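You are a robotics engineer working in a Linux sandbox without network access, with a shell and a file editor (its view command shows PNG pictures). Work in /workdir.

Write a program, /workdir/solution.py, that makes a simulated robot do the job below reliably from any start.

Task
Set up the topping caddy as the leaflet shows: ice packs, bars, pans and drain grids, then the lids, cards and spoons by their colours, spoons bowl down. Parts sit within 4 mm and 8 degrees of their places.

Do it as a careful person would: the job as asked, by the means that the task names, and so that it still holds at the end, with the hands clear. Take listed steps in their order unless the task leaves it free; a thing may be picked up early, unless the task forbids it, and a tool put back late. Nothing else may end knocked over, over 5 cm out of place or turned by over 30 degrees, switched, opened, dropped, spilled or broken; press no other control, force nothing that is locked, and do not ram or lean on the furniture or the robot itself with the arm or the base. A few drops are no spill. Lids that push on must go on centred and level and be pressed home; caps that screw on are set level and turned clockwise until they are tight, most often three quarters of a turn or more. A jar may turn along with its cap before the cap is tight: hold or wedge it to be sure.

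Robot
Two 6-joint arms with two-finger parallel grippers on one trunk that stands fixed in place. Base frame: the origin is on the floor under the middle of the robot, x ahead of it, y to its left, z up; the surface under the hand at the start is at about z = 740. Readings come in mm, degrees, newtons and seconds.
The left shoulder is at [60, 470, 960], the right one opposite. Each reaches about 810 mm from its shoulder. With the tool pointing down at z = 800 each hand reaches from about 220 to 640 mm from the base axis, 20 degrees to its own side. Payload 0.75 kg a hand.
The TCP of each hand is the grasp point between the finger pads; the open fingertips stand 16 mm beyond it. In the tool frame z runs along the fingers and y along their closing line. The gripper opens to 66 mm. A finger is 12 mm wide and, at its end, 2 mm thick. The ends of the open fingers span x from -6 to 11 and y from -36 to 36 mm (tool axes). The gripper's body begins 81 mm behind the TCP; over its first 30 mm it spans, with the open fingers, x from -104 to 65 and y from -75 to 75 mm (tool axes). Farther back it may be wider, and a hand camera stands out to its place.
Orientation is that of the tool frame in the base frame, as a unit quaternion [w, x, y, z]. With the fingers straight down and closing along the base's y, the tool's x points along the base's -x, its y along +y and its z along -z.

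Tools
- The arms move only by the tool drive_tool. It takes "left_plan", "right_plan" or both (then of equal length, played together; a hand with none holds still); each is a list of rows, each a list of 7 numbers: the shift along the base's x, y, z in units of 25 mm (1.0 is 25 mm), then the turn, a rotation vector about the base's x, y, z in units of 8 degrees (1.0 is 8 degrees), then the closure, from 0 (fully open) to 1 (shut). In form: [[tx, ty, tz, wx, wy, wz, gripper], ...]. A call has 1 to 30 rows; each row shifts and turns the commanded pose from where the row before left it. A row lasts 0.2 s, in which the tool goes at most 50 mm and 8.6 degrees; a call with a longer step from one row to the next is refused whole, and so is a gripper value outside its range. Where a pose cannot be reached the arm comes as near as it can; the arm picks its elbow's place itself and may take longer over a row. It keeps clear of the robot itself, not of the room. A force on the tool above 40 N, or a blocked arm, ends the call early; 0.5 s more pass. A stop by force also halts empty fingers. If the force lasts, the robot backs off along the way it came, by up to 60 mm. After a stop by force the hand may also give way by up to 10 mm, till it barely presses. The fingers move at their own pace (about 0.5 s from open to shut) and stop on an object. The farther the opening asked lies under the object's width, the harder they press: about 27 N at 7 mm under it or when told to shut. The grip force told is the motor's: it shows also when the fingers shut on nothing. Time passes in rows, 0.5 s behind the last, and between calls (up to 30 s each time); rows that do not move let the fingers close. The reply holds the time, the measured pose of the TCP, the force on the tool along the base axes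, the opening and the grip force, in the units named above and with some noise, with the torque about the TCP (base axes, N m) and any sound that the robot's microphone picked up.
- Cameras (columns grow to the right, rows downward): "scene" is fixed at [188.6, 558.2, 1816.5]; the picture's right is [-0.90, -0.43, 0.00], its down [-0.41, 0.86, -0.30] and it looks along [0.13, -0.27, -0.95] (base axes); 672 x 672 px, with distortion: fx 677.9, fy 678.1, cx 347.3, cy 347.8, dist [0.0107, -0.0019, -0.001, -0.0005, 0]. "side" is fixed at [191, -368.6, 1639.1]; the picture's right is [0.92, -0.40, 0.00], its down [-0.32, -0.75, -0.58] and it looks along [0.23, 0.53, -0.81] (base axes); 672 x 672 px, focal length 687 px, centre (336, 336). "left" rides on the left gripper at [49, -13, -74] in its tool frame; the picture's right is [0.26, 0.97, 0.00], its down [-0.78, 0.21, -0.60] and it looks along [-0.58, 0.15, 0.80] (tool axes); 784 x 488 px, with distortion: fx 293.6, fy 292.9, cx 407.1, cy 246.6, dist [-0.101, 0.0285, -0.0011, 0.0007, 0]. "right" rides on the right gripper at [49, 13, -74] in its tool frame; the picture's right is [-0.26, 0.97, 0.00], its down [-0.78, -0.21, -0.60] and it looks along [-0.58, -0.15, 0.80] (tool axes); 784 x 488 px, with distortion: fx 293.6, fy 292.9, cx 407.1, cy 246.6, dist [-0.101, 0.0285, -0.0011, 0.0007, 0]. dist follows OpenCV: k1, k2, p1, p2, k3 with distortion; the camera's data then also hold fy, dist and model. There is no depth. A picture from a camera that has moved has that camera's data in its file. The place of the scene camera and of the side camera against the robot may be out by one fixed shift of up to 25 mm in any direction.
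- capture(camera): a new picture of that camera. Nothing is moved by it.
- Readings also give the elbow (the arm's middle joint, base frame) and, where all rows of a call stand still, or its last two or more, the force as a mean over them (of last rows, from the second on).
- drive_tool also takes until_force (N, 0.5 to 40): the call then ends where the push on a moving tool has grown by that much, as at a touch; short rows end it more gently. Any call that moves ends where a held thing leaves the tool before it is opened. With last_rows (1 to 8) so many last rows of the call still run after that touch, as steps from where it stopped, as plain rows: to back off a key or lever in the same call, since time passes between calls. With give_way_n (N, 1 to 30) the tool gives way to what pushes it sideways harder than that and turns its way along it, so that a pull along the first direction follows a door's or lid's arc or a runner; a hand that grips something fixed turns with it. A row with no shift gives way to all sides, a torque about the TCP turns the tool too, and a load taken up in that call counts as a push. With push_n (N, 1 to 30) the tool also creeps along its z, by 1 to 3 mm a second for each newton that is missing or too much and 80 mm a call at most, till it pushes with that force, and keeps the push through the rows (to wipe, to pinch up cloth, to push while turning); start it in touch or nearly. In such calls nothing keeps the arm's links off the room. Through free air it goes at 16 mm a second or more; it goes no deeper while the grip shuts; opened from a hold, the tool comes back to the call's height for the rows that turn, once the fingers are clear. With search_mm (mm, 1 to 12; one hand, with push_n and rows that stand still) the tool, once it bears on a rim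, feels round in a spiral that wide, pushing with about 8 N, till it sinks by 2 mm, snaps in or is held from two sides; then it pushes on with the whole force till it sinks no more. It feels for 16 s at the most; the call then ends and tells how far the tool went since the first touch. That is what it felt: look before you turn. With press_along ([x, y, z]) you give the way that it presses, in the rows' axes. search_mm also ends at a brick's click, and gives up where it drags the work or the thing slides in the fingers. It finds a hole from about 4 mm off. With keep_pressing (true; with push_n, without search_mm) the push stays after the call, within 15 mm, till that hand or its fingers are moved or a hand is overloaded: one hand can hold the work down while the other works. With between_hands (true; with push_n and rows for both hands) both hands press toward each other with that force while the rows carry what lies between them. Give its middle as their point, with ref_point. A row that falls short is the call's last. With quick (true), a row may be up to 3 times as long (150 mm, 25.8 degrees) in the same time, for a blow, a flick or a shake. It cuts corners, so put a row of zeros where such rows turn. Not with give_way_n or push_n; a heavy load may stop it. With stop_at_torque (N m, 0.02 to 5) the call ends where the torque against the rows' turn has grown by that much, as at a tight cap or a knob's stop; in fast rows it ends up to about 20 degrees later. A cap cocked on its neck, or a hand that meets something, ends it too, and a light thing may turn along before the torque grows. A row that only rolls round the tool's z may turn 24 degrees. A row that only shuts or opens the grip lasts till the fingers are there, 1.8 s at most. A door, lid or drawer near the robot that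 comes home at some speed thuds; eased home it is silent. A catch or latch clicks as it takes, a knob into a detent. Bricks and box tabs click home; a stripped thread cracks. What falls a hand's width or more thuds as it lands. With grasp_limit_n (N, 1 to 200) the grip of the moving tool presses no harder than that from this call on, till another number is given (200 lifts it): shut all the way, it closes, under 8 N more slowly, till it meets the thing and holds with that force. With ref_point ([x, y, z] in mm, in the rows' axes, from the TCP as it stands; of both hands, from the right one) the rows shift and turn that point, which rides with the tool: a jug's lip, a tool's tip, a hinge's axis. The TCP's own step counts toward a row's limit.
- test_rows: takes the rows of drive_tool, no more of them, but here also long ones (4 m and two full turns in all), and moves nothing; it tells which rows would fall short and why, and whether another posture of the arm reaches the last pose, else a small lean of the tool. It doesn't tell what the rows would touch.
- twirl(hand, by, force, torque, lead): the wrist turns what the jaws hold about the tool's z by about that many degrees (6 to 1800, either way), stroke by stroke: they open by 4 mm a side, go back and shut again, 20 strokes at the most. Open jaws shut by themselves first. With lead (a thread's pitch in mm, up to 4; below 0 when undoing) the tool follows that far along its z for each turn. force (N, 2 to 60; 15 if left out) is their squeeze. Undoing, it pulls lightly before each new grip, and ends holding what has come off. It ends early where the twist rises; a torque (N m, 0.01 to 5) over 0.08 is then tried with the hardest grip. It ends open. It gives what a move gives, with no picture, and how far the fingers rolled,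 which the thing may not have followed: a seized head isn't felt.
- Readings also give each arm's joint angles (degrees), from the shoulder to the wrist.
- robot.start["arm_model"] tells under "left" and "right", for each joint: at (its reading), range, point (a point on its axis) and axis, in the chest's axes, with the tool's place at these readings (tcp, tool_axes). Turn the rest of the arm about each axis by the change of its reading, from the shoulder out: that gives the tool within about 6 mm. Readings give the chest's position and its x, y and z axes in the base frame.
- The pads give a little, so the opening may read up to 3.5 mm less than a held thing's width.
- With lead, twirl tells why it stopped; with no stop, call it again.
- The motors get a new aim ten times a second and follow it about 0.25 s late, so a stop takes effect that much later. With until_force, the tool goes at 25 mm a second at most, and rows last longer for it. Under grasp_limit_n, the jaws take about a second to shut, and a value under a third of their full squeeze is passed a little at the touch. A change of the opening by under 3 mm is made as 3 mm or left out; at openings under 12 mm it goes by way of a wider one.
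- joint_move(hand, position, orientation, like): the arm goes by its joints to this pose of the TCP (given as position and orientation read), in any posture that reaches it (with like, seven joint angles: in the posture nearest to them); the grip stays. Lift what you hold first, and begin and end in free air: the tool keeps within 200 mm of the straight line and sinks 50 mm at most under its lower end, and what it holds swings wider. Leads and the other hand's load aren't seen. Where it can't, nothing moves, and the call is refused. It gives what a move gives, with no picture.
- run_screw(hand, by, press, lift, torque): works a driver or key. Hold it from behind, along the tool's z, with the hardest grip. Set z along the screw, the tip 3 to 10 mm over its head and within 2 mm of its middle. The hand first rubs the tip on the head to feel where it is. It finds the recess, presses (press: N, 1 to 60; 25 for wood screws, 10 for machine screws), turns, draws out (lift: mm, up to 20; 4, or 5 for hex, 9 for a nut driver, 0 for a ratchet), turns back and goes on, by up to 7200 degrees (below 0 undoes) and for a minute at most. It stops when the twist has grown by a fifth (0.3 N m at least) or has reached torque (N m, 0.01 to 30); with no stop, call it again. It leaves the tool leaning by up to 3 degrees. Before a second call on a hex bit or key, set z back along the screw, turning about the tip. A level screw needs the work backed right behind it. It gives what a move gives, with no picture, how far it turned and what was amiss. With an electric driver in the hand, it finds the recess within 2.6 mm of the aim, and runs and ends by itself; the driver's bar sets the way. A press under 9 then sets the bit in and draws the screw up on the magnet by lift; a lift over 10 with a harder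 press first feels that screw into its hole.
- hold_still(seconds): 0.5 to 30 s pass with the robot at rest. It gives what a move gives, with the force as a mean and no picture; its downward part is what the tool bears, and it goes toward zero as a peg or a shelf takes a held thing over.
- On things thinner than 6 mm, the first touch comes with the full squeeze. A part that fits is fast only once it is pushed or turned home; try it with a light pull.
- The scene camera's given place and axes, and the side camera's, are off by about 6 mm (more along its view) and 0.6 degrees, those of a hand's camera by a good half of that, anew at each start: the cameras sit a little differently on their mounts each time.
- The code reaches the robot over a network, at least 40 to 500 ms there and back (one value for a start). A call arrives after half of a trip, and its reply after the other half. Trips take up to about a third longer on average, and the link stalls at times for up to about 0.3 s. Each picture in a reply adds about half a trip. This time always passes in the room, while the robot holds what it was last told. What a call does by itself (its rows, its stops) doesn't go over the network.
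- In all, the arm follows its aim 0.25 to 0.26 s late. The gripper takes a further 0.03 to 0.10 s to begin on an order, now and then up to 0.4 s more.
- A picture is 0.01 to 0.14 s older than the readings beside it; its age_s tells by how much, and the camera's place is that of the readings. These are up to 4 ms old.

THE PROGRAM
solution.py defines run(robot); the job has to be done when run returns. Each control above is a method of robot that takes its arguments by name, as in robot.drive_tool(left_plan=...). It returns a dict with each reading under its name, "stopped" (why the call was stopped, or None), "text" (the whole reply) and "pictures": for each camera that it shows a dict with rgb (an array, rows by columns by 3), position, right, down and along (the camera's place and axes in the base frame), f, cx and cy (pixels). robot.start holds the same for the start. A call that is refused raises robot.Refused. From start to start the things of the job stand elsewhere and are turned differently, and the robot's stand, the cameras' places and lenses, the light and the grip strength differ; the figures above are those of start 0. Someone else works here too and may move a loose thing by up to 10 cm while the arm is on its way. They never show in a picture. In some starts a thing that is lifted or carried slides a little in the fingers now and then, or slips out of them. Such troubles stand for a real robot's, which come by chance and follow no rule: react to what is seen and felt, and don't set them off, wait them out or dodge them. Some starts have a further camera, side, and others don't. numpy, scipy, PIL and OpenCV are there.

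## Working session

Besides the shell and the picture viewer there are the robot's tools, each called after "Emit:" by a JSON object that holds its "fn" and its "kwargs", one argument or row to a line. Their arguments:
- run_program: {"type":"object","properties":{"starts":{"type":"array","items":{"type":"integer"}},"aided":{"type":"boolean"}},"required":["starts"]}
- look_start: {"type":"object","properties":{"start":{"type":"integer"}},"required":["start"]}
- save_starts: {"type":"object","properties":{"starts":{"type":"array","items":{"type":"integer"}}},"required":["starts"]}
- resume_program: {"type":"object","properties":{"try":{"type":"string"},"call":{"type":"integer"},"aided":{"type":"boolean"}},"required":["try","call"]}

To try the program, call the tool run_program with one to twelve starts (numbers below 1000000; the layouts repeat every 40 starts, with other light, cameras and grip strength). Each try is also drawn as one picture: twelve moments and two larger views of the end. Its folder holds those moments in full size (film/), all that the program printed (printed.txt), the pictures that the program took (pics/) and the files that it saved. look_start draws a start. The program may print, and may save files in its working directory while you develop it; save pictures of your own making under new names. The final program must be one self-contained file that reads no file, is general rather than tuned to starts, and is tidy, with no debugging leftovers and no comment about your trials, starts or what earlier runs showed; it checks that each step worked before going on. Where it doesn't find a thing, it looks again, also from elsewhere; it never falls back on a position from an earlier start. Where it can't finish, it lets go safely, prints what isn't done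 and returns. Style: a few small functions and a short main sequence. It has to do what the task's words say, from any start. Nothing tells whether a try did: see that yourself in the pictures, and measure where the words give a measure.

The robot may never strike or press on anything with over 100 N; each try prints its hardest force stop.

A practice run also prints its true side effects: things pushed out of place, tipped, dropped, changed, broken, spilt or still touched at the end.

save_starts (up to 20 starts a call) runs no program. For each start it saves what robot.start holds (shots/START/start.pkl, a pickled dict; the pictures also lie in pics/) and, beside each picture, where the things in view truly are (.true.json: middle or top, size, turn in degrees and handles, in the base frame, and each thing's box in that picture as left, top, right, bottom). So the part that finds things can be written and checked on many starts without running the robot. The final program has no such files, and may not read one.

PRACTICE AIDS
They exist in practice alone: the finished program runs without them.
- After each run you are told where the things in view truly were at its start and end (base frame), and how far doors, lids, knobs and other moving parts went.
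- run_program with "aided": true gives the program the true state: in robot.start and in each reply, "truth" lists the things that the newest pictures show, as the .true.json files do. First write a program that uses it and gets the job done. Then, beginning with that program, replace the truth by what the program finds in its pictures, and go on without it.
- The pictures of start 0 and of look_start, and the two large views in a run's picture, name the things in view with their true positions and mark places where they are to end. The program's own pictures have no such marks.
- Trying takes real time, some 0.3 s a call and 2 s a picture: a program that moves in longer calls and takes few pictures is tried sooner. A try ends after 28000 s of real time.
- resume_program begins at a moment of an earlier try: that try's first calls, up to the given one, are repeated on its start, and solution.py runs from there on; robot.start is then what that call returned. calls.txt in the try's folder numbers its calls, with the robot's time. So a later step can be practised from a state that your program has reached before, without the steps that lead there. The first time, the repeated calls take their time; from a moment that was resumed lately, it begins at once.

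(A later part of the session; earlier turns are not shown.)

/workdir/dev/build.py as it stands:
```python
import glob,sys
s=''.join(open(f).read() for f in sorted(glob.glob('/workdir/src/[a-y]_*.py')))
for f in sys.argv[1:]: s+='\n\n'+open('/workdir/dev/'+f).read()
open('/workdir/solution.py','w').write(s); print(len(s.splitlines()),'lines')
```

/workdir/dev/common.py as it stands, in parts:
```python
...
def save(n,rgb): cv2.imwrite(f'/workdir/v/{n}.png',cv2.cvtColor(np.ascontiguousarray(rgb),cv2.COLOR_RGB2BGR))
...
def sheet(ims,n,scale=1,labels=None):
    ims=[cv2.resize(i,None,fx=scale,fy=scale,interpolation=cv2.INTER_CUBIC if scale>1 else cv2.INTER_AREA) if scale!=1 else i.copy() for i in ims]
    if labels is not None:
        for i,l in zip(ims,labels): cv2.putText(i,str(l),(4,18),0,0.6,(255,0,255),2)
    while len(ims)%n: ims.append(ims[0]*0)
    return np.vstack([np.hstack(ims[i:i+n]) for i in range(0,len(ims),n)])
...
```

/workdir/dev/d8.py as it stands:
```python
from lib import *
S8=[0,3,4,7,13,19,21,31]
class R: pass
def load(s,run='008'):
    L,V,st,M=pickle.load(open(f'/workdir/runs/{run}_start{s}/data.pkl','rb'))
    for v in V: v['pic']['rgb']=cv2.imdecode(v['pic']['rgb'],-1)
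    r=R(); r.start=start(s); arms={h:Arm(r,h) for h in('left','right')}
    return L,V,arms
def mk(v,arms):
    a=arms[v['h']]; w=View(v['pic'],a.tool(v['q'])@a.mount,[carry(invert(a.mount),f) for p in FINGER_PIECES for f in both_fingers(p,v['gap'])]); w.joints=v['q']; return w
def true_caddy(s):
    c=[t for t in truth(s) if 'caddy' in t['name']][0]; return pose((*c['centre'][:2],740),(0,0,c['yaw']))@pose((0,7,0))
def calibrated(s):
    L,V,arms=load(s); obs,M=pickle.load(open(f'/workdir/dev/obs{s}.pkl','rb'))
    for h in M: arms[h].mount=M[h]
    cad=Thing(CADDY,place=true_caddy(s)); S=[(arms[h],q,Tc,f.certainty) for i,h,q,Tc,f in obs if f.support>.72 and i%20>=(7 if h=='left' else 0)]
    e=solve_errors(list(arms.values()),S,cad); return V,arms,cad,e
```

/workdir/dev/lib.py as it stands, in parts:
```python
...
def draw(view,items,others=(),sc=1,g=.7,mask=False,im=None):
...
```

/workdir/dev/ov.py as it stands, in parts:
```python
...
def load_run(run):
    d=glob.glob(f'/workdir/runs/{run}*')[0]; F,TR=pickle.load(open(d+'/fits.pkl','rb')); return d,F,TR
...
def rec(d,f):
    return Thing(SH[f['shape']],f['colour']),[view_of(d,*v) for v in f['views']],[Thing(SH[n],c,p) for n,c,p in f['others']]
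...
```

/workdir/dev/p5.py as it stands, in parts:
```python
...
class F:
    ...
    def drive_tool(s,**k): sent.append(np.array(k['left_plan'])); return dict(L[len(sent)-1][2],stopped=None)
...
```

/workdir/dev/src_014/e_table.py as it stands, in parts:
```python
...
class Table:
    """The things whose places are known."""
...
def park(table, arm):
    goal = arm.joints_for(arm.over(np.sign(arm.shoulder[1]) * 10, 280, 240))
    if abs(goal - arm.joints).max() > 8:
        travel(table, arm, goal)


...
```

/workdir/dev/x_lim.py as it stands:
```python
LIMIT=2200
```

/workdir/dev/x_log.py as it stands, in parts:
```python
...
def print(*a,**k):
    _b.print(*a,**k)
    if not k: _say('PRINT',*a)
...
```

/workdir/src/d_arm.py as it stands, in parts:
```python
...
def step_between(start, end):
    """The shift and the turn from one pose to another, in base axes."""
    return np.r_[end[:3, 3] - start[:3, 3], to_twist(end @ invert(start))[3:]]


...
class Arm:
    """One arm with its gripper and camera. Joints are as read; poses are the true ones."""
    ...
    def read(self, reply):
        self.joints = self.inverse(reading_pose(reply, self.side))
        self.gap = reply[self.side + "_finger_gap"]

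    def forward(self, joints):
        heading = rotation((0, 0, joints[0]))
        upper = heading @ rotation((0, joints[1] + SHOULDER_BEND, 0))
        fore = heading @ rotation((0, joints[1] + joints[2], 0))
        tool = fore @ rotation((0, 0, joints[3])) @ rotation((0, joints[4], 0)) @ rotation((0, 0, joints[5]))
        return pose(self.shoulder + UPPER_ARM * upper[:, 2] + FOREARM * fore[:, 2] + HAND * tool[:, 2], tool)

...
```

View /workdir/start0/pics/000_scene.png

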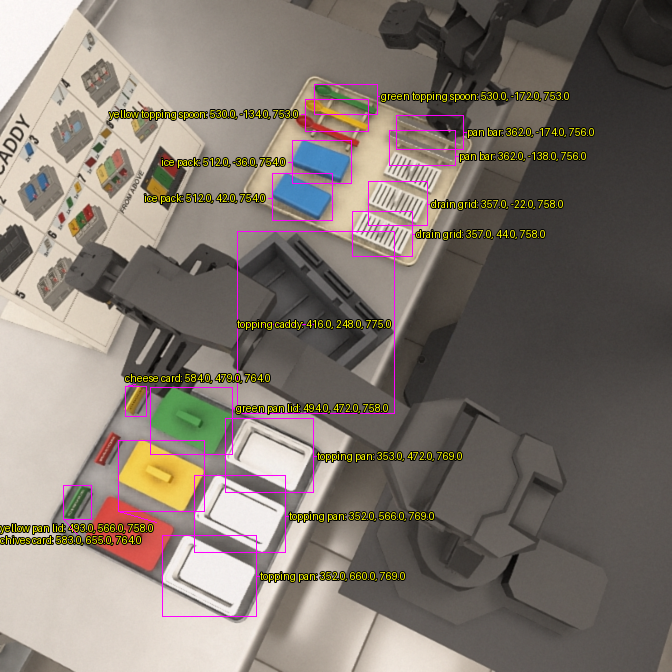

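```bash
cd /workdir; cat > dev/x_probe6.py <<'E'
np.set_printoptions(suppress=True,linewidth=200,precision=2)
def run(robot):
    f=open('log.txt','w',buffering=1)
    table,arms=Table(),[Arm(robot,'left'),Arm(robot,'right')]
    a=arms[1]; park(table,a)
    def go(rows,**k):
        r=robot.drive_tool(right_plan=[[*(np.array(x[:3])/25).tolist(),*(np.array(x[3:])/8).tolist(),0.0] for x in rows],**k); a.read(r); return r
    Z=[0]*6
    for ax in (5,3):
        e=np.eye(6)[ax]
        go([2*e,Z,Z]); p0=a.forward(a.joints); out=[]
        for i in range(16):
            go([0.1*e,Z,Z]); out.append(step_between(p0,a.forward(a.joints))[ax])
        print('small steps',ax,np.array(out),file=f); out=[]; tot=1.6
        for i in range(12):
            go([-3*e,Z,Z,Z,3.1*e,Z,Z,Z]); tot+=0.1; out.append(step_between(p0,a.forward(a.joints))[ax]-tot)
        print('out and back, less the command',ax,np.array(out),file=f); out=[]
        for i in range(10):
            go([-3*e,Z,Z,Z,1.1*e,e,e,Z,Z,Z]); tot+=0.1; out.append(step_between(p0,a.forward(a.joints))[ax]-tot)
        print('out and back in 1 deg steps',ax,np.array(out),file=f); out=[]
        for i in range(12):
            go([0.1*e+[0,0,-2,0,0,0],Z,Z]); tot+=0.1; out.append(step_between(p0,a.forward(a.joints))[ax]-tot)
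        print('small steps while moving',ax,np.array(out),file=f)
    for ax in (0,1,2):
        e=np.eye(6)[ax]; go([10*e,Z,Z]); p0=a.forward(a.joints); out=[]
        for i in range(12):
            go([0.25*e,Z,Z]); out.append(step_between(p0,a.forward(a.joints))[ax])
        print('small shifts',ax,np.array(out),file=f)
E
python dev/build.py x_probe6.py x_guard.py x_lim.py
```

```text
1768 lines
```

Emit:
{"fn": "run_program", "kwargs": {
  "starts": [1],
  "aided": true
}}

```text
start 1: the program ran to its end; ended at 227 s after 142 calls; force stops 0; side effects: none; picture: runs/019_start1/film.png
truly, at the start (base frame, mm): topping caddy middle [461.0, 166.0, 775.0], turned 180.0 degrees; ice pack middle [520.0, -74.0, 754.0], turned -93.0 degrees; pan bar middle [369.0, -254.0, 756.0], turned -90.0 degrees; ice pack middle [520.0, -152.0, 754.0], turned -87.0 degrees; pan bar middle [369.0, -290.0, 756.0], turned -90.0 degrees; topping pan middle [358.0, 559.0, 769.0], turned -90.0 degrees; drain grid middle [365.0, -72.0, 758.0], turned -90.0 degrees; yellow pan lid middle [499.0, 465.0, 758.0], turned -90.0 degrees; cheese card middle [589.0, 377.0, 764.0], turned -90.0 degrees; yellow topping spoon middle [537.0, -250.0, 753.0], turned 90.0 degrees; topping pan middle [358.0, 465.0, 769.0], turned -90.0 degrees; drain grid middle [365.0, -138.0, 758.0], turned -90.0 degrees; green pan lid middle [499.0, 371.0, 758.0], turned -90.0 degrees; chives card middle [589.0, 553.0, 764.0], turned -90.0 degrees; green topping spoon middle [537.0, -288.0, 753.0], turned 90.0 degrees; topping pan middle [358.0, 371.0, 769.0], turned -90.0 degrees
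truly, at the end (base frame, mm): topping caddy middle [461.0, 166.0, 775.0], turned 180.0 degrees; ice pack middle [520.0, -74.0, 754.0], turned -93.0 degrees; pan bar middle [369.0, -254.0, 756.0], turned -90.0 degrees; ice pack middle [520.0, -152.0, 754.0], turned -87.0 degrees; pan bar middle [369.0, -290.0, 756.0], turned -90.0 degrees; topping pan middle [358.0, 559.0, 769.0], turned -90.0 degrees; drain grid middle [365.0, -72.0, 758.0], turned -90.0 degrees; yellow pan lid middle [499.0, 465.0, 758.0], turned -90.0 degrees; cheese card middle [589.0, 377.0, 764.0], turned -90.0 degrees; yellow topping spoon middle [537.0, -250.0, 753.0], turned 90.0 degrees; topping pan middle [358.0, 465.0, 769.0], turned -90.0 degrees; drain grid middle [365.0, -138.0, 758.0], turned -90.0 degrees; green pan lid middle [499.0, 371.0, 758.0], turned -90.0 degrees; chives card middle [589.0, 553.0, 764.0], turned -90.0 degrees; green topping spoon middle [537.0, -288.0, 753.0], turned 90.0 degrees; topping pan middle [358.0, 371.0, 769.0], turned -90.0 degrees
calls 142 real 63 s, in robot 63 s, cpu 1 s alarm True
```

```bash
cd /workdir; cat runs/019_start1/log.txt
```

```text
small steps 5 [0.   0.58 0.58 0.58 0.58 0.58 0.92 0.92 0.92 0.92 0.92 1.5  1.5  1.5  1.5  1.72]
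out and back, less the command 5 [ 0.14 -0.08 -0.06  0.07  0.09 -0.24 -0.11 -0.1  -0.2  -0.3   0.18  0.19]
out and back in 1 deg steps 5 [-0.14  0.1  -0.11  0.25 -0.08  0.05 -0.17  0.19 -0.02 -0.12]
small steps while moving 5 [-0.22 -0.32  0.15  0.05 -0.05 -0.15  0.09 -0.01  0.01 -0.09 -0.07  0.06]
small steps 3 [0.   0.11 0.11 0.58 0.58 0.58 0.7  0.7  0.7  0.7  0.81 1.39 1.39 1.39 1.85 1.85]
out and back, less the command 3 [-0.08  0.27 -0.06  0.18 -0.03 -0.01 -0.23  0.13  0.14 -0.19  0.05 -0.15]
out and back in 1 deg steps 3 [-0.03  0.1   0.24  0.03  0.03  0.17  0.06 -0.04 -0.02 -0.13]
small steps while moving 3 [-0.23  0.14  0.16 -0.06 -0.05 -0.15 -0.25  0.1   0.01 -0.1  -0.2   0.16]
small shifts 0 [0.3 0.5 0.7 1.1 1.4 1.7 1.9 2.  2.1 2.3 2.7 3.1]
small shifts 1 [0.1 1.1 1.1 1.1 1.1 1.1 1.1 1.1 1.1 1.1 1.1 2.1]
small shifts 2 [0.4 1.1 1.4 1.8 2.  2.3 2.5 2.8 3.3 3.6 3.8 3.9]
```

```bash
cd /workdir; cat dev/sm.sh dev/lg.sh; grep -h "SEEN" runs/014_start*/log.txt | grep -E "card|spoon|lid" | cut -c12-200 | head -40; grep -h "PRINT" runs/014_start0/log.txt | cut -c1-140 | head -20
```

```text
#!/bin/bash
# sm.sh RUN_startS [n] : compact story of a try
grep -E "FILL|DONE|PRINT|TEXT|LOWER|SEEN" /workdir/runs/$1/log.txt | sed -E 's/^ *[0-9]+ +[0-9]+ //; s/ +/ /g; s/array//g; s/np.float64//g; s/\(the readings.*//; s/approached as far as the arm can//' | awk '{k=$0; sub(/^c[0-9]+ /,"",k); if(k!=p) print; p=k}' | cut -c1-170 | head -${2:-200}
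#!/bin/bash
# lg.sh RUN_startS from to : the log between two calls
awk -v a=$2 -v b=$3 '{c=substr($3,2)+0} $3 ~ /^c[0-9]+$/ && c>=a && c<=b' /workdir/runs/$1/log.txt | sed -E 's/^ *[0-9]+ +[0-9]+ //; s/ +/ /g; s/array//g; s/np.float64//g; s/\[ /[/g; s/ \]/]/g' | cut -c1-${4:-175}
656    SEEN yellow lid [-3.4  2.4  0.8  0.4 -0.2 -0.1] true (array([-3.1,  2. ,  0.5]), 'yaw', 0.0, 'tilt', 0)
679    SEEN yellow lid [ 1.8  1.8  1.  -0.5 -0.4  0.3] true (array([2.2, 2. , 0.5]), 'yaw', 0.0, 'tilt', 0)
704    SEEN green lid [-0.1  1.3  0.5  0.3 -0.1 -0.2] true (array([0.2, 0.6, 0.5]), 'yaw', 0.0, 'tilt', 0)
734    SEEN red lid [1.5 1.1 0.7 0.3 0.1 0.4] true (array([-75.8,   0.6,   0.5]), 'yaw', 0.0, 'tilt', 0)
763    SEEN yellow card [-1.   0.1  0.9 -0.3  0.   0.2] true (array([-1.5,  0.6,  0. ]), 'yaw', 0.0, 'tilt', 0)
874    SEEN green card [ 0.5 -0.1  1.6  0.1  0.1 -0.2] true (array([ 0.5, -0.2,  0. ]), 'yaw', 0.0, 'tilt', 0)
657    SEEN yellow lid [ 0.   1.4  0.8 -0.2  0.4 -0.1] true (array([1.2, 1.4, 0.5]), 'yaw', 0.0, 'tilt', 0)
1125    SEEN red lid [ 0.8  1.3  0.1  0.2  1.  -0.6] true None
1156    SEEN yellow card [-1.   0.6 -0.  -0.8  0.1  0.5] true (array([-0.1, -0.6,  0. ]), 'yaw', 1.0, 'tilt', 0)
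1188    SEEN green card [-4.4  3.6 -3.  -0.8  0.   1.7] true (array([-0.8, -0.2,  0. ]), 'yaw', 0.0, 'tilt', 0)
1016    SEEN yellow lid [ 1.6 -2.8  0.   0.6 -0.5  0.7] true (array([ 1.8, -2. ,  0.5]), 'yaw', 1.0, 'tilt', 0)
1291    SEEN green lid [ 2.1 -2.8  0.1  0.6 -0.   0.4] true (array([ 2.5, -2.7,  0.5]), 'yaw', 1.0, 'tilt', 0)
1319    SEEN red lid [ 1.7 -2.3  0.2  0.   1.2 -0.2] true (array([-73.5,  -2.7,   0.5]), 'yaw', 1.0, 'tilt', 0)
 101  163 c60  PRINT the fingers met something at the blue ice pack
 359  866 c322  PRINT the pan slipped out of the left hand
 385  927 c354  PRINT the pan is not to be found
 411  990 c386  PRINT the pan is not to be found
 439 1054 c418  PRINT the pan is not to be found
 465 1117 c445  PRINT the fingers met something at the pan
 539 1306 c515  PRINT the fingers met something at the drain grid
 640 1551 c609  PRINT the left arm does not settle
 656 1583 c620  PRINT the left arm is held up
 656 1583 c620  PRINT there is no way to bring the drain grid to its place
 656 1583 c620  PRINT there is no way to bring the drain grid to its place
 656 1583 c620  PRINT there is no way to bring the drain grid to its place
 656 1583 c620  PRINT there is no way to bring the drain grid to its place
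 656 1583 c620  PRINT there is no way to bring the drain grid to its place
 656 1583 c620  PRINT there is no way to bring the drain grid to its place
 656 1583 c620  PRINT there is no way to bring the drain grid to its place
 656 1583 c620  PRINT there is no way to bring the drain grid to its place
 656 1583 c620  PRINT there is no way to bring the drain grid to its place
 656 1583 c620  PRINT there is no way to bring the drain grid to its place
 656 1583 c620  PRINT there is no way to bring the drain grid to its place
```

```bash
cd /workdir; cat dev/sim.py dev/t.py dev/lib.py; cat dev/worlds.py | head -60; cat dev/ov.py
```

```text
"""sim.py START... : dry run of the flow with a kinematic stand-in robot and an oracle for the fits"""
import lib
from worlds import *
from scipy.spatial.transform import Rotation as Rot
import collections,traceback
cv2.setNumThreads(1)
V='-v' in sys.argv
class Fake:
    class Refused(Exception): pass
    def __init__(s,st): s.start=st; s.n=0; s.pics=0; s.rows=0; s.warn=collections.Counter()
    def bind(s,T,arms):
        s.T=T; s.arms={a.side:a for a in arms}; s.c={a.side:a.aim.copy() for a in arms}; s.q={a.side:a.joints.copy() for a in arms}; s.gap={a.side:66. for a in arms}
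        for a in arms: a.robot=s
    def reply(s):
        r=dict(stopped=None,text='')
        for h,a in s.arms.items():
            p=a.forward(s.q[h]); x=Rot.from_matrix(p[:3,:3]).as_quat(); r[h+'_position']=p[:3,3]; r[h+'_orientation']=[x[3],*x[:3]]; r[h+'_finger_gap']=s.gap[h]
        return r
    def drive_tool(s,**k):
        s.n+=1
        for key,rows in k.items():
            if not key.endswith('_plan'): continue
            h=key[:-5]; a=s.arms[h]; assert 1<=len(rows)<=30; rel=s.T.relief(); worst=99; s.rows+=len(rows)
            for r in rows:
                st=np.array(r[:6])*(25,25,25,8,8,8); assert np.linalg.norm(st[:3])<50 and np.linalg.norm(st[3:])<8.6 and 0<=r[6]<=1
                s.c[h]=stepped(s.c[h],st); c=a.inverse(s.c[h]); up,fo=np.sin(np.radians([c[1]+SHOULDER_BEND,c[1]+c[2]]))
                if np.linalg.norm(a.forward(c)[:3,3]-s.c[h][:3,3])>3 or (c<LOWEST-4).any() or (c>HIGHEST+4).any(): s.warn[f'limit {h} {s.slot} {np.flatnonzero((c<LOWEST-4)|(c>HIGHEST+4))}']+=1
                c-=np.array([0,-.85*up-.5*fo,-.6*fo,0,0,0]); f=np.array([.1,.45+.45*up,.35,.1,.1,.1]); s.q[h]=np.clip(s.q[h],c-f,c+f)
                s.gap[h]=max(66*(1-r[6]),a.load.width-2 if a.load else 0)
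                worst=min(worst,clearance(rel,a.tool(s.q[h]),hand_points(s.gap[h])) if not(r[6]==1 and not a.load) else 99)
            who=[f.name for f in traceback.extract_stack() if f.name in('pick','seat','put_down','hand_over','let_go','close_on','inspect','lower','hover','park','drag','look_from')]
            if worst<-2: s.warn[f'touch {s.slot} {"/".join(who)} {round(worst/5)*5}']+=1
        return s.reply()
    def capture(s,camera):
        s.pics+=1; a=s.arms[camera]; p=a.forward(s.q[camera])@a.nominal_mount
        return dict(pictures={camera:dict(s.start['pictures'][camera],position=p[:3,3],right=p[:3,0],down=p[:3,1],along=p[:3,2])})
def oracle(thing,views,guess,spread,others=(),frame=None): return Fit(guess,.9,100,np.eye(6))
lib.fit=oracle
for st in [int(a) for a in sys.argv[1:] if a[0]!='-']:
    T,arms=world(st,np.random.default_rng(st)); F=Fake(start(st)); F.bind(T,arms); t0=time.time(); slots=[s for step in all_slots() for s in step]; out=[]; F.slot=''
    for a in arms: park(T,a)
    for sl in slots:
        sl.thing=choose_thing(T,sl,slots); F.slot=str(sl.thing); n=F.n
        try: fill(T,arms,sl); out.append(str(F.n-n))
        except Trouble as e:
            out.append('XX'); sl.thing.place=sl.place(T)
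            for a in arms: a.load=None
    print(st,' '.join(out),'calls',F.n,'pics',F.pics,'rows',F.rows,'%.0fs'%(time.time()-t0),dict(F.warn),flush=True)
from worlds import *
cv2.setNumThreads(1)
for s in map(int,sys.argv[1:]):
    T,arms=world(s); used=[]; out=[]; t0=time.time()
    for step in all_slots():
        for sl in step:
            sl.thing=th=min([t for t in T.of_kind(sl.shape,sl.colour) if t not in used],key=lambda t:np.linalg.norm(t.place[:3,3]-arms[0].shoulder))
            g=ways_to_take(T,arms,th); how,o,tk=plan(T,arms,sl,g)
            out.append((how[0] if how!='seat' else '')+('%s%.1f'%(o.arm.side[0].upper(),o.cost) if np.isfinite(o.cost) else 'XX%d'%len(g))+('@%d'%(o.goal.place[2,3]-740) if how[0]=='p' and np.isfinite(o.cost) else ''))
            th.place=sl.place(T); used.append(th)
        out.append('|')
    print(s,round(yaw_of(T.caddy.place)),' '.join(out),'%.0fs'%(time.time()-t0),flush=True)
import glob,time,sys,pickle
import numpy as np, cv2
from common import truth,start,save,gam,sheet,plot
import types; _m=sys.modules[__name__]
for _f in sorted(glob.glob('/workdir/src/[a-y]_*.py')): exec(compile(open(_f).read(),_f,'exec'))
np.set_printoptions(suppress=True,linewidth=200,precision=2)
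def draw(view,items,others=(),sc=1,g=.7,mask=False,im=None):
    im=gam(view.data['rgb'][...,:3],g) if im is None else im
    if mask: im=im.copy(); im[view.clear==0]=im[view.clear==0]//2+np.uint8([0,60,0])
    if sc!=1: im=cv2.resize(im,None,fx=sc,fy=sc,interpolation=cv2.INTER_CUBIC)
    im=np.ascontiguousarray(im)
    for th,pl in items:
        P,px,n=visible_edges(th.shape,pl,view,[o for o in others if o is not th])
        if not len(P): continue
        w,k=view.edges_near(px,n,4,th.colour); ok=((abs(w)<1.3)&(k>0)).any(1)
        for q,o in zip(px,ok): cv2.circle(im,tuple(np.round((q+.5)*sc-.5).astype(int)),1,(255,0,255) if o else (0,255,255),-1)
    return im
def toolT(r,h):
    from scipy.spatial.transform import Rotation as Rot
    q=r[h+'_orientation']; return pose(r[h+'_position'],Rot.from_quat([*q[1:],q[0]]).as_matrix())
from d8 import *
def world(s,rng=None):
    T=Table(); T.caddy.place=true_caddy(s); tr=truth(s); get=lambda n:[t for t in tr if n in t['name']]
    def P(t,z=None,turn=0): return pose((*t['centre'][:2],t['foot_top_z'][0] if z is None else z),(0,0,t['yaw']+turn))
    def add(sh,c,p): T.things.append(Thing(sh,c,p)); return p
    for t in get('ice'): add(ICE,'blue',P(t))
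    for t in get('pan bar'): add(BAR,None,P(t,t['centre'][2]-6))
    pans=[add(PAN,None,P(t)) for t in get('topping pan')]
    y=add(LID,'yellow',P(get('yellow pan')[0])); g=add(LID,'green',P(get('green pan')[0])); add(LID,'red',y@invert(g)@y if abs(offset(y,g)[5])<2 else y@pose((-94,0,0)))
    a=add(CARD,'yellow',P(get('cheese')[0])); b=add(CARD,'green',P(get('chives')[0])); c=add(CARD,'red',pose((a[:3,3]+b[:3,3])/2,a[:3,:3]))
    for p in(a,b,c): add(HOLDER,None,p)
    add(TRAY,None,levelled(c,740)@pose((0,-139,0)))
    y=add(SPOON,'yellow',P(get('yellow top')[0],747.5)); add(SPOON,'green',P(get('green top')[0],747.5)); add(SPOON,'red',y@pose((38,0,0)))
    tray=levelled(y,740)@turned(z=180)@pose((-75,-87.5,0)); add(TRAY,None,tray); add(RAILS,None,tray)
    for t in get('grid'): add(GRID,None,P(t,744 if t['tilt']<2 else 746))
    add(GRID,None,tray@pose((27,-85,4)))
    r=R(); r.start=start(s); arms=[Arm(r,h) for h in('left','right')]
    if rng is not None:
        for a in arms: a.error=rng.normal(size=6)*[1,.2,.2,3,1.3,2.5]
    return T,arms
"""ov.py RUN fit#... : overlays of logged fits"""
from lib import *
import json
SH={s.name:s for s in(CADDY,TRAY,RAILS,ICE,BAR,PAN,GRID,LID,CARD,SPOON,HOLDER)}
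def load_run(run):
    d=glob.glob(f'/workdir/runs/{run}*')[0]; F,TR=pickle.load(open(d+'/fits.pkl','rb')); return d,F,TR
def view_of(d,data,place):
    data=dict(data); data['rgb']=cv2.imread(sorted([f for f in glob.glob(d+'/pics/*.png') if '/000_' not in f],key=lambda f:int(f.split('/')[-1].split('_')[0]))[data['n']-1])[...,::-1]
    return View(data,place,[carry(invert(data['mount']),f) for p in FINGER_PIECES for f in both_fingers(p,data['gap'])])
def rec(d,f):
    return Thing(SH[f['shape']],f['colour']),[view_of(d,*v) for v in f['views']],[Thing(SH[n],c,p) for n,c,p in f['others']]
if __name__=='__main__':
    d,F,TR=load_run(sys.argv[1]); ims=[]
    for a in sys.argv[2:]:
        grp=[F[int(i)] for i in a.split('+')]; im=None
        for f in grp:
            th,vs,ot=rec(d,f); im=draw(vs[0],[(th,f['place'])],ot,im=im)
            tr=TR.get(f['views'][0][0]['call']) or []
            print(a,th,'sup %.2f'%f['support'],to_twist(f['place']@pose(th.shape.bounds.mean(0))),[(t['centre'],t['yaw'],t['tilt']) for t in tr if f['shape'].split()[-1] in t['name']])
        cv2.putText(im,a,(4,18),0,.6,(255,255,0),2); ims.append(im)
    save('a',sheet(ims,min(2,len(ims))) if len(ims)<5 else sheet(ims,3,.7))
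```

```bash
cd /workdir; grep -l "656    SEEN yellow lid\|c656" runs/014_start*/log.txt; for s in 1 2 3 5 6; do echo == $s; bash dev/sm.sh 014_start$s | grep -E "DONE pan|lid" | head -12; done | cut -c1-150
```

```text
runs/014_start0/log.txt
runs/014_start1/log.txt
runs/014_start2/log.txt
runs/014_start3/log.txt
runs/014_start5/log.txt
runs/014_start6/log.txt
== 1
c728 DONE pan [ 0.2 -0.3 0.8 -0.4 -0.8 -0.1] true (([-1., -1., 0.]), 'yaw', 0.0, 'tilt', 0)
c766 PRINT the drain grid has slid in the fingers
c798 PRINT the drain grid has slid in the fingers
== 2
c198 DONE pan [-1.7 0.7 -0.2 -0.1 -0.4 -0.1] true (([-1.9, 0.8, 0. ]), 'yaw', 0.0, 'tilt', 0)
c224 DONE pan [-1.2 1. 0.3 0. 0.3 0.1] true (([-1.6, 1.8, 0. ]), 'yaw', 0.0, 'tilt', 0)
== 3
c334 DONE pan [0.2 0.2 0.1 0.1 0.1 0.1] true (([0.1, 0.6, 0. ]), 'yaw', 0.0, 'tilt', 0)
c364 DONE pan [ 1.1 -0.1 2.4 -2.1 -0.2 0.7] true (([ 1.3, -0.1, 2. ]), 'yaw', 0.0, 'tilt', 2)
c390 DONE pan [ 1.9 -0.3 1.5 -1.2 -0.3 -0.1] true (([ 2.6, -0.9, 1. ]), 'yaw', 0.0, 'tilt', 1)
c586 FILL yellow lid -76.0
c609 PRINT the yellow lid has slid in the fingers
c621 -> ('LOWER', 'yellow lid', True, (-1.3), 'true', None)
c642 -> ('LOWER', 'yellow lid', False, (7.1), 'true', (([2. , 0.2, 4.5]), 'yaw', 0.0, 'tilt', 4))
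c651 -> ('LOWER', 'yellow lid', True, (-0.7), 'true', (([1.2, 1.4, 1.5]), 'yaw', 0.0, 'tilt', 0))
c657 SEEN yellow lid [ 0. 1.4 0.8 -0.2 0.4 -0.1] true (([1.2, 1.4, 0.5]), 'yaw', 0.0, 'tilt', 0)
c657 DONE yellow lid [ 0. 1.4 0.8 -0.2 0.4 -0.1] true (([1.2, 1.4, 0.5]), 'yaw', 0.0, 'tilt', 0)
c657 FILL green lid 0.0
c678 -> ('LOWER', 'green lid', False, (13.3), 'true', (([ 3.3, -0.5, 11.5]), 'yaw', 0.0, 'tilt', 3))
== 5
c365 DONE pan [ 0.4 -0.5 0. -0. 0. 0.1] true (([-0.7, -0.3, 0. ]), 'yaw', 0.0, 'tilt', 0)
c396 DONE pan [ 0.3 0.2 -0.1 0.4 -0.3 0.2] true (([-0.3, 1.1, 0. ]), 'yaw', 0.0, 'tilt', 0)
c428 DONE pan [ 0.6 -0.1 0.2 0.1 0.1 -0.2] true (([0. , 1.4, 0. ]), 'yaw', 0.0, 'tilt', 0)
c892 PRINT the drain grid has slid in the fingers
c918 FILL yellow lid -76.0
c937 -> ('LOWER', 'yellow lid', False, (19.1), 'true', (([-2.5, 1.9, 9.5]), 'yaw', 0.0, 'tilt', 13))
c1033 -> ('LOWER', 'yellow lid', False, (14.6), 'true', (([ 0.3, -0.4, 10.5]), 'yaw', 1.0, 'tilt', 6))
c1042 -> ('LOWER', 'yellow lid', False, (15.5), 'true', (([ 1.4, 0.5, 10.5]), 'yaw', -1.0, 'tilt', 6))
c1051 -> ('LOWER', 'yellow lid', False, (11.3), 'true', (([-3.5, 2. , 8.5]), 'yaw', 3.0, 'tilt', 4))
c1060 -> ('LOWER', 'yellow lid', False, (15.9), 'true', (([ 1.2, -1.5, 10.5]), 'yaw', 0.0, 'tilt', 6))
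c1069 -> ('LOWER', 'yellow lid', False, (16.0), 'true', (([ 3.2, -1.6, 11.5]), 'yaw', 0.0, 'tilt', 5))
c1085 -> ('LOWER', 'yellow lid', True, (0.6), 'true', None)
== 6
c221 DONE pan [ 0.4 -1.3 -0.1 0. 0.3 0. ] true (([ 0.7, -1.1, 0. ]), 'yaw', 0.0, 'tilt', 0)
c262 DONE pan [-2. -0.9 -0.4 0.2 -0.1 0.4] true (([-1.7, -1.2, 0. ]), 'yaw', 0.0, 'tilt', 0)
c299 DONE pan [-0.1 -1.8 0.4 0.2 0.1 -0.1] true (([-0.1, -1.7, 0. ]), 'yaw', 0.0, 'tilt', 0)
c805 FILL yellow lid -76.0
c823 -> ('LOWER', 'yellow lid', False, (7.1), 'true', (([-1. , -3.4, 7.5]), 'yaw', 0.0, 'tilt', 0))
c832 -> ('LOWER', 'yellow lid', False, (8.8), 'true', (([-1.1, -2.4, 7.5]), 'yaw', 0.0, 'tilt', 2))
c841 -> ('LOWER', 'yellow lid', False, (6.8), 'true', (([-1.1, -2.4, 7.5]), 'yaw', 0.0, 'tilt', 1))
c850 -> ('LOWER', 'yellow lid', False, (7.3), 'true', (([-0.7, -6.3, 7.5]), 'yaw', 0.0, 'tilt', 1))
c858 -> ('LOWER', 'yellow lid', False, (6.6), 'true', (([ 1. , -3.1, 7.5]), 'yaw', 0.0, 'tilt', 1))
c867 -> ('LOWER', 'yellow lid', False, (7.7), 'true', (([-1. , -3.4, 8.5]), 'yaw', 0.0, 'tilt', 1))
c869 PRINT the yellow lid does not go in
c875 -> ('LOWER', 'yellow lid', False, (7.4), 'true', (([-1. , -3.4, 7.5]), 'yaw', 0.0, 'tilt', 1))
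```

```bash
cd /workdir; bash dev/lg.sh 014_start6 805 824 190; echo; bash dev/lg.sh 014_start2 630 680 190 | grep -v "follow" | tail -42
```

```text
c805 fit#700 caddy pic [805] sup 0.84 n 164 [0.8 0.2 -0.3 -0.3 0.1 -0.1]
c805 fit#701 pan pic [803, 805] sup 0.76 n 588 [-2.2 -0.6 -0.4 0.5 0.2 0.2]
c805 fit#702 pan pic [803, 805] sup 0.76 n 588 [-2.2 -0.6 -0.4 0.5 0.3 0.2]
c805 fit#703 drain grid pic [803, 805] sup 0.95 n 445 [-0.5 0.2 -0.5 -0.2 0.9 0.]
c805 fit#704 drain grid pic [803, 805] sup 0.95 n 445 [-0.5 0.2 -0.5 -0.2 1. -0.]
c805 SEEN drain grid [-0.4 -2.3 0.8 -0.1 -0.3 0.1] true (([-68.9, 0.9, 0.5]), 'yaw', 0.0, 'tilt', 0)
c805 DONE drain grid [-0.4 -2.3 0.8 -0.1 -0.3 0.1] true (([-68.9, 0.9, 0.5]), 'yaw', 0.0, 'tilt', 0)
c805 FILL yellow lid -76.0
c805 plan 
c805 -> ('seat', 'left', (0.9), ([453.1, 53.3, 815.8, -0.3, -0.1, 83.1]), 'hold', ([-0. , 8.4, 32. , 127.3, 127.3, 0.]))
c805 pick 
c806 L follow [525.5 374.1 825.2] d 203 miss [0.6 1.9 -0.5] [-0.3 0.1 0.2] q [-24 32 100 47 49 -50] gap 65.9 F [1 -1 1]
c808 L follow [546.2 411.5 830.4] d 41 miss [-0.8 -2.4 -0.8] [0. -0.2 0.] q [-6 36 82 -2 62 -6] gap 65.9 F [0 -1 1]
c809 fit#705 yellow lid pic [807, 809] sup 0.99 n 320 [0.9 4.8 0.9 -0.4 0.8 0.4]
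c809 fit#706 yellow lid pic [807, 809] sup 0.99 n 320 [0.9 4.8 0.9 -0.4 0.8 0.4]
c809 fit#707 yellow lid pic [809] sup 1.00 n 160 [-0.1 -0.2 -0. 0.1 -0. 0.1]
c809 close_on 
c810 L settle [541.4 412.7 796.2] d 34 miss [0.2 0.2 -1.4] [0.2 0.4 -0.] q [-6 39 85 -2 57 -5] gap 22.3 F [1 0 2]
c811 L creep [541.5 412.4 776.2] d 19 miss [-0.1 0.2 0.8] [0.1 0.1 -0.1] q [-6 41 85 -2 55 -5] gap 22.3 F [1 1 2]
c812 L grip 0 gap 10.8 force 33.4 moved [0. -0.2 0.5 0. -0.1 0.]
c813 L creep [541.4 412.3 806.5] d 30 miss [0.2 -0.2 -1.1] [0.1 0.2 -0.] q [-6 38 84 -2 59 -5] gap 10.8 F [0 0 -4]
c814 fit#708 yellow lid pic [814] sup 0.98 n 100 [0.1 0. -0.1 -0. -1. -0.2]
c814 fit#709 yellow lid pic [814] sup 0.96 n 101 [0.2 0. -0.2 -0. -1. -0.2]
c814 plan 
c814 -> ('seat', 'left', (0.5), ([453.1, 53.3, 815.8, -0.3, -0.1, 83.1]), 'hold', ([-0. , 8.2, 32.6, -126.9, -126.4, -1.2]))
c814 seat 
c815 L follow [444.8 54.3 878.4] d 378 miss [-3.1 -0.4 -1.3] [0.1 0.1 -0.] q [-46 50 46 -2 85 -39] gap 10.8 F [-5 6 -2]
c816 fit#710 yellow lid pic [816] sup 0.96 n 102 [0.1 -0.1 0.8 0.3 2.3 -0.2]
c816 fit#711 yellow lid pic [816] sup 0.97 n 101 [-0.3 -0.1 1.6 0.2 3.2 -0.]
c816 fit#712 caddy pic [816] sup 0.93 n 170 [0.8 1.4 -0. -0.4 -0.1 0.1]
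c816 lower 
c817 L settle [442.6 55.1 860.4] d 17 miss [1.4 0.9 -0.2] [0.1 -0.1 -0.] q [-47 49 52 1 78 -40] gap 10.8 F [1 -1 1]
c818 L settle [442.6 55.1 860.4] d 2 miss [-0.1 -0.7 0.6] [-0.3 0. -0.1] q [-47 48 53 0 78 -40] gap 10.8 F [2 -1 1]
c819 L settle [442.6 55.1 860.4] d 1 miss [-0.2 1. -0.7] [0.3 0.1 -0.1] q [-47 49 52 1 78 -40] gap 10.8 F [1 -2 1]
c820 L settle [442.6 55.1 860.4] d 1 miss [-2.3 -0. -2.3] [0.2 0.1 0.1] q [-47 48 53 0 78 -41] gap 10.8 F [-4 4 -1]
c821 L settle [442.6 55.1 860.4] d 3 miss [-0.6 -0.5 0.2] [0.1 -0. -0.] q [-47 48 52 0 78 -41] gap 10.8 F [-2 3 0]
c822 L creep [442.6 55.1 847.9] d 13 miss [1.7 -2.3 8.3] [-0.4 -0.4 -0.1] q [-47 49 52 0 77 -40] gap 10.8 F [-1 -1 11]
c823 fit#713 yellow lid pic [823] sup 0.92 n 102 [-0.2 -0.3 0.7 0.6 3. 0.1]
c823 fit#714 yellow lid pic [823] sup 0.92 n 102 [-0.6 -0.2 0.6 0.1 0.6 0.4]
c823 -> ('LOWER', 'yellow lid', False, (7.1), 'true', (([-1. , -3.4, 7.5]), 'yaw', 0.0, 'tilt', 0))
c824 L creep [444.2 52.9 871.8] d 16 miss [1.8 -0.9 2.5] [0. -0. 0.2] q [-47 49 50 0 80 -40] gap 10.8 F [2 -2 -2]

c655 L settle [461.5 65.3 874.1] d 39 miss [-1.6 0.7 -2.2] [0.3 0.3 -0.2] q [-41 46 55 -11 76 69] gap 15.9 F [-5 3 -1]
c656 L settle [461.5 65.3 874.1] d 3 miss [1.5 -0.8 3.] [-0.3 -0.4 0.2] q [-41 46 54 -11 76 69] gap 15.9 F [-1 0 2]
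c657 L settle [461.5 65.3 874.1] d 3 miss [1.2 0.7 1.1] [0.1 -0.1 0.] q [-41 46 54 -11 76 69] gap 15.9 F [0 -1 1]
c658 L settle [461.5 65.3 874.1] d 2 miss [0.4 -0. 0.3] [-0. -0.5 -0.1] q [-41 46 55 -11 75 69] gap 15.9 F [0 -1 1]
c659 L creep [460.6 61.8 854.4] d 20 miss [-1. 0.2 -0.5] [-0.1 0.2 0.1] q [-42 47 56 -11 73 69] gap 15.9 F [-1 -1 1]
c660 L grip 0 gap 3.8 force 27.2 moved [-0.1 -0.2 0.2 0. 0. 0.3]
c661 L creep [459.4 61.9 883.8] d 30 miss [-0.4 -0.2 0.2] [-0.2 -0.1 0.1] q [-42 45 53 -11 77 69] gap 3.8 F [1 -1 -3]
c662 fit#364 drain grid pic [662] sup 0.96 n 188 [1.3 0.2 -0.1 -0.1 0.8 -0.]
c662 fit#365 drain grid pic [662] sup 0.95 n 188 [1.5 0.2 -0.2 -0.1 0.7 -0.]
c662 plan 
c662 -> ('seat', 'left', (0.6), ([468.7, 69.3, 778. , 0.1, 0.1, -164.7]), 'hold', ([-1.9, 0.2, 30. , -179. , 0.1, 17.1]))
c662 seat 
c664 fit#366 drain grid pic [664] sup 0.84 n 188 [1.3 0.2 -0. -0.1 0.5 0.]
c664 fit#367 drain grid pic [664] sup 0.84 n 188 [0.1 0. -0.2 0.2 -0.3 0.1]
c664 fit#368 caddy pic [664] sup 0.91 n 140 [0.9 0.7 -0.4 -0.2 0.1 -0.]
c664 lower 
c665 L settle [469.9 68.4 856.6] d 21 miss [-1.1 0.1 -0.7] [0.1 0.1 -0.2] q [-47 48 55 9 74 -61] gap 3.8 F [1 -1 2]
c666 L settle [469.9 68.4 856.6] d 1 miss [-0.3 0.3 -1.6] [0.3 -0. 0.1] q [-47 48 54 9 74 -61] gap 3.8 F [-1 0 1]
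c667 L settle [469.9 68.4 856.6] d 2 miss [0.1 -0. 0.3] [-0.1 -0.1 0.2] q [-47 48 54 9 74 -61] gap 3.8 F [0 0 1]
c668 L creep [469.9 68.4 845.6] d 11 miss [0.6 -0.4 1.8] [-0.3 -0.1 0.1] q [-47 48 55 9 73 -61] gap 3.8 F [1 -1 2]
c669 fit#369 drain grid pic [669] sup 0.97 n 188 [1.4 0.2 -0. -0.2 0.6 0.]
c669 fit#370 drain grid pic [669] sup 0.98 n 188 [0.2 -0.1 -0.2 -0. 0.1 -0.]
c670 L creep [469.9 68.4 831.6] d 16 miss [0.8 -0.5 2.6] [-0.3 -0.2 0.1] q [-47 49 56 9 71 -62] gap 3.8 F [1 0 2]
c671 L creep [469.9 68.4 817.6] d 17 miss [1.1 -0.3 2.7] [-0.3 -0.2 0.] q [-47 50 57 9 69 -62] gap 3.8 F [1 -1 2]
c672 L creep [469.9 68.4 805.1] d 15 miss [1.4 -0.4 2.5] [-0.3 -0.3 0.1] q [-47 51 57 9 67 -62] gap 3.8 F [0 0 2]
c673 fit#371 drain grid pic [673] sup 0.65 n 188 [1. 0.2 0.1 -0.4 1.1 0.1]
c673 fit#372 drain grid pic [673] sup 0.86 n 158 [-6.6 -0. 1.4 -0.4 0.7 0.1]
c673 -> ('LOWER', 'drain grid', True, (1.5), 'true', (([-1.6, 1.8, 1.5]), 'yaw', 0.0, 'tilt', 0))
c673 let_go 
c674 L grip 16 gap 15.9 force 0.1 moved [0.9 0.6 2. -0.1 0.2 0.]
c675 L creep [467.8 67. 827.5] d 22 miss [1.8 -1. 2.4] [-0.2 -0.3 0.1] q [-47 49 57 9 70 -62] gap 15.9 F [1 -2 -2]
c676 inspect 
c677 fit#373 caddy pic [677] sup 0.96 n 116 [0.2 0.4 -0.6 -0.2 0.1 0.]
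c679 fit#374 caddy pic [679] sup 0.88 n 315 [-0.1 0.3 -0.1 -0.1 0.3 0.1]
c679 fit#375 pan pic [677, 679] sup 0.77 n 657 [0. 0. -0.4 0.1 -0.4 -0.]
c679 fit#376 pan pic [677, 679] sup 0.77 n 657 [0. 0. -0.4 0.1 -0.4 -0.]
c679 fit#377 drain grid pic [677, 679] sup 0.74 n 460 [0.4 -0.3 -0.2 0.3 0.5 -0.1]
c679 fit#378 drain grid pic [677, 679] sup 0.73 n 424 [2.7 -0.3 -0.2 0.3 0.9 -0.]
c679 SEEN drain grid [-8.3 1.3 0.9 0.2 -0.1 0.1] true (([-1.6, 1.8, 0.5]), 'yaw', 0.0, 'tilt', 0)
c679 plan 
c679 -> ('seat', 'left', (1.1), ([468. , 67.6, 776.9, 0.4, 0.1, -164.7]), 'hold', ([-2.6, -0. , 30. , 180. , 0. , 0.]))
c679 pick 
```

```bash
cd /workdir/dev; python - <<'E'
from ov import *
d,F,TR=load_run('014_start6')
ims=[]
for i in (709,711,714):
    th,vs,ot=rec(d,F[i]); ims.append(draw(vs[0],[(th,F[709]['place'])]))
    print([(t['centre'],t['yaw'],t['tilt']) for t in TR[F[i]['views'][0][0]['call']] if 'yellow pan' in t['name']])
ims.append(np.uint8(np.clip(128+2*(ims[0].astype(int)-ims[1]),0,255)))
save('a',sheet(ims,2,.8))
E
```

```text
[([549.0, 414.0, 787.0], -90.0, 0)]
[([452.0, 54.0, 859.0], -97.0, 4)]
[([455.0, 53.0, 838.0], -97.0, 0)]
```

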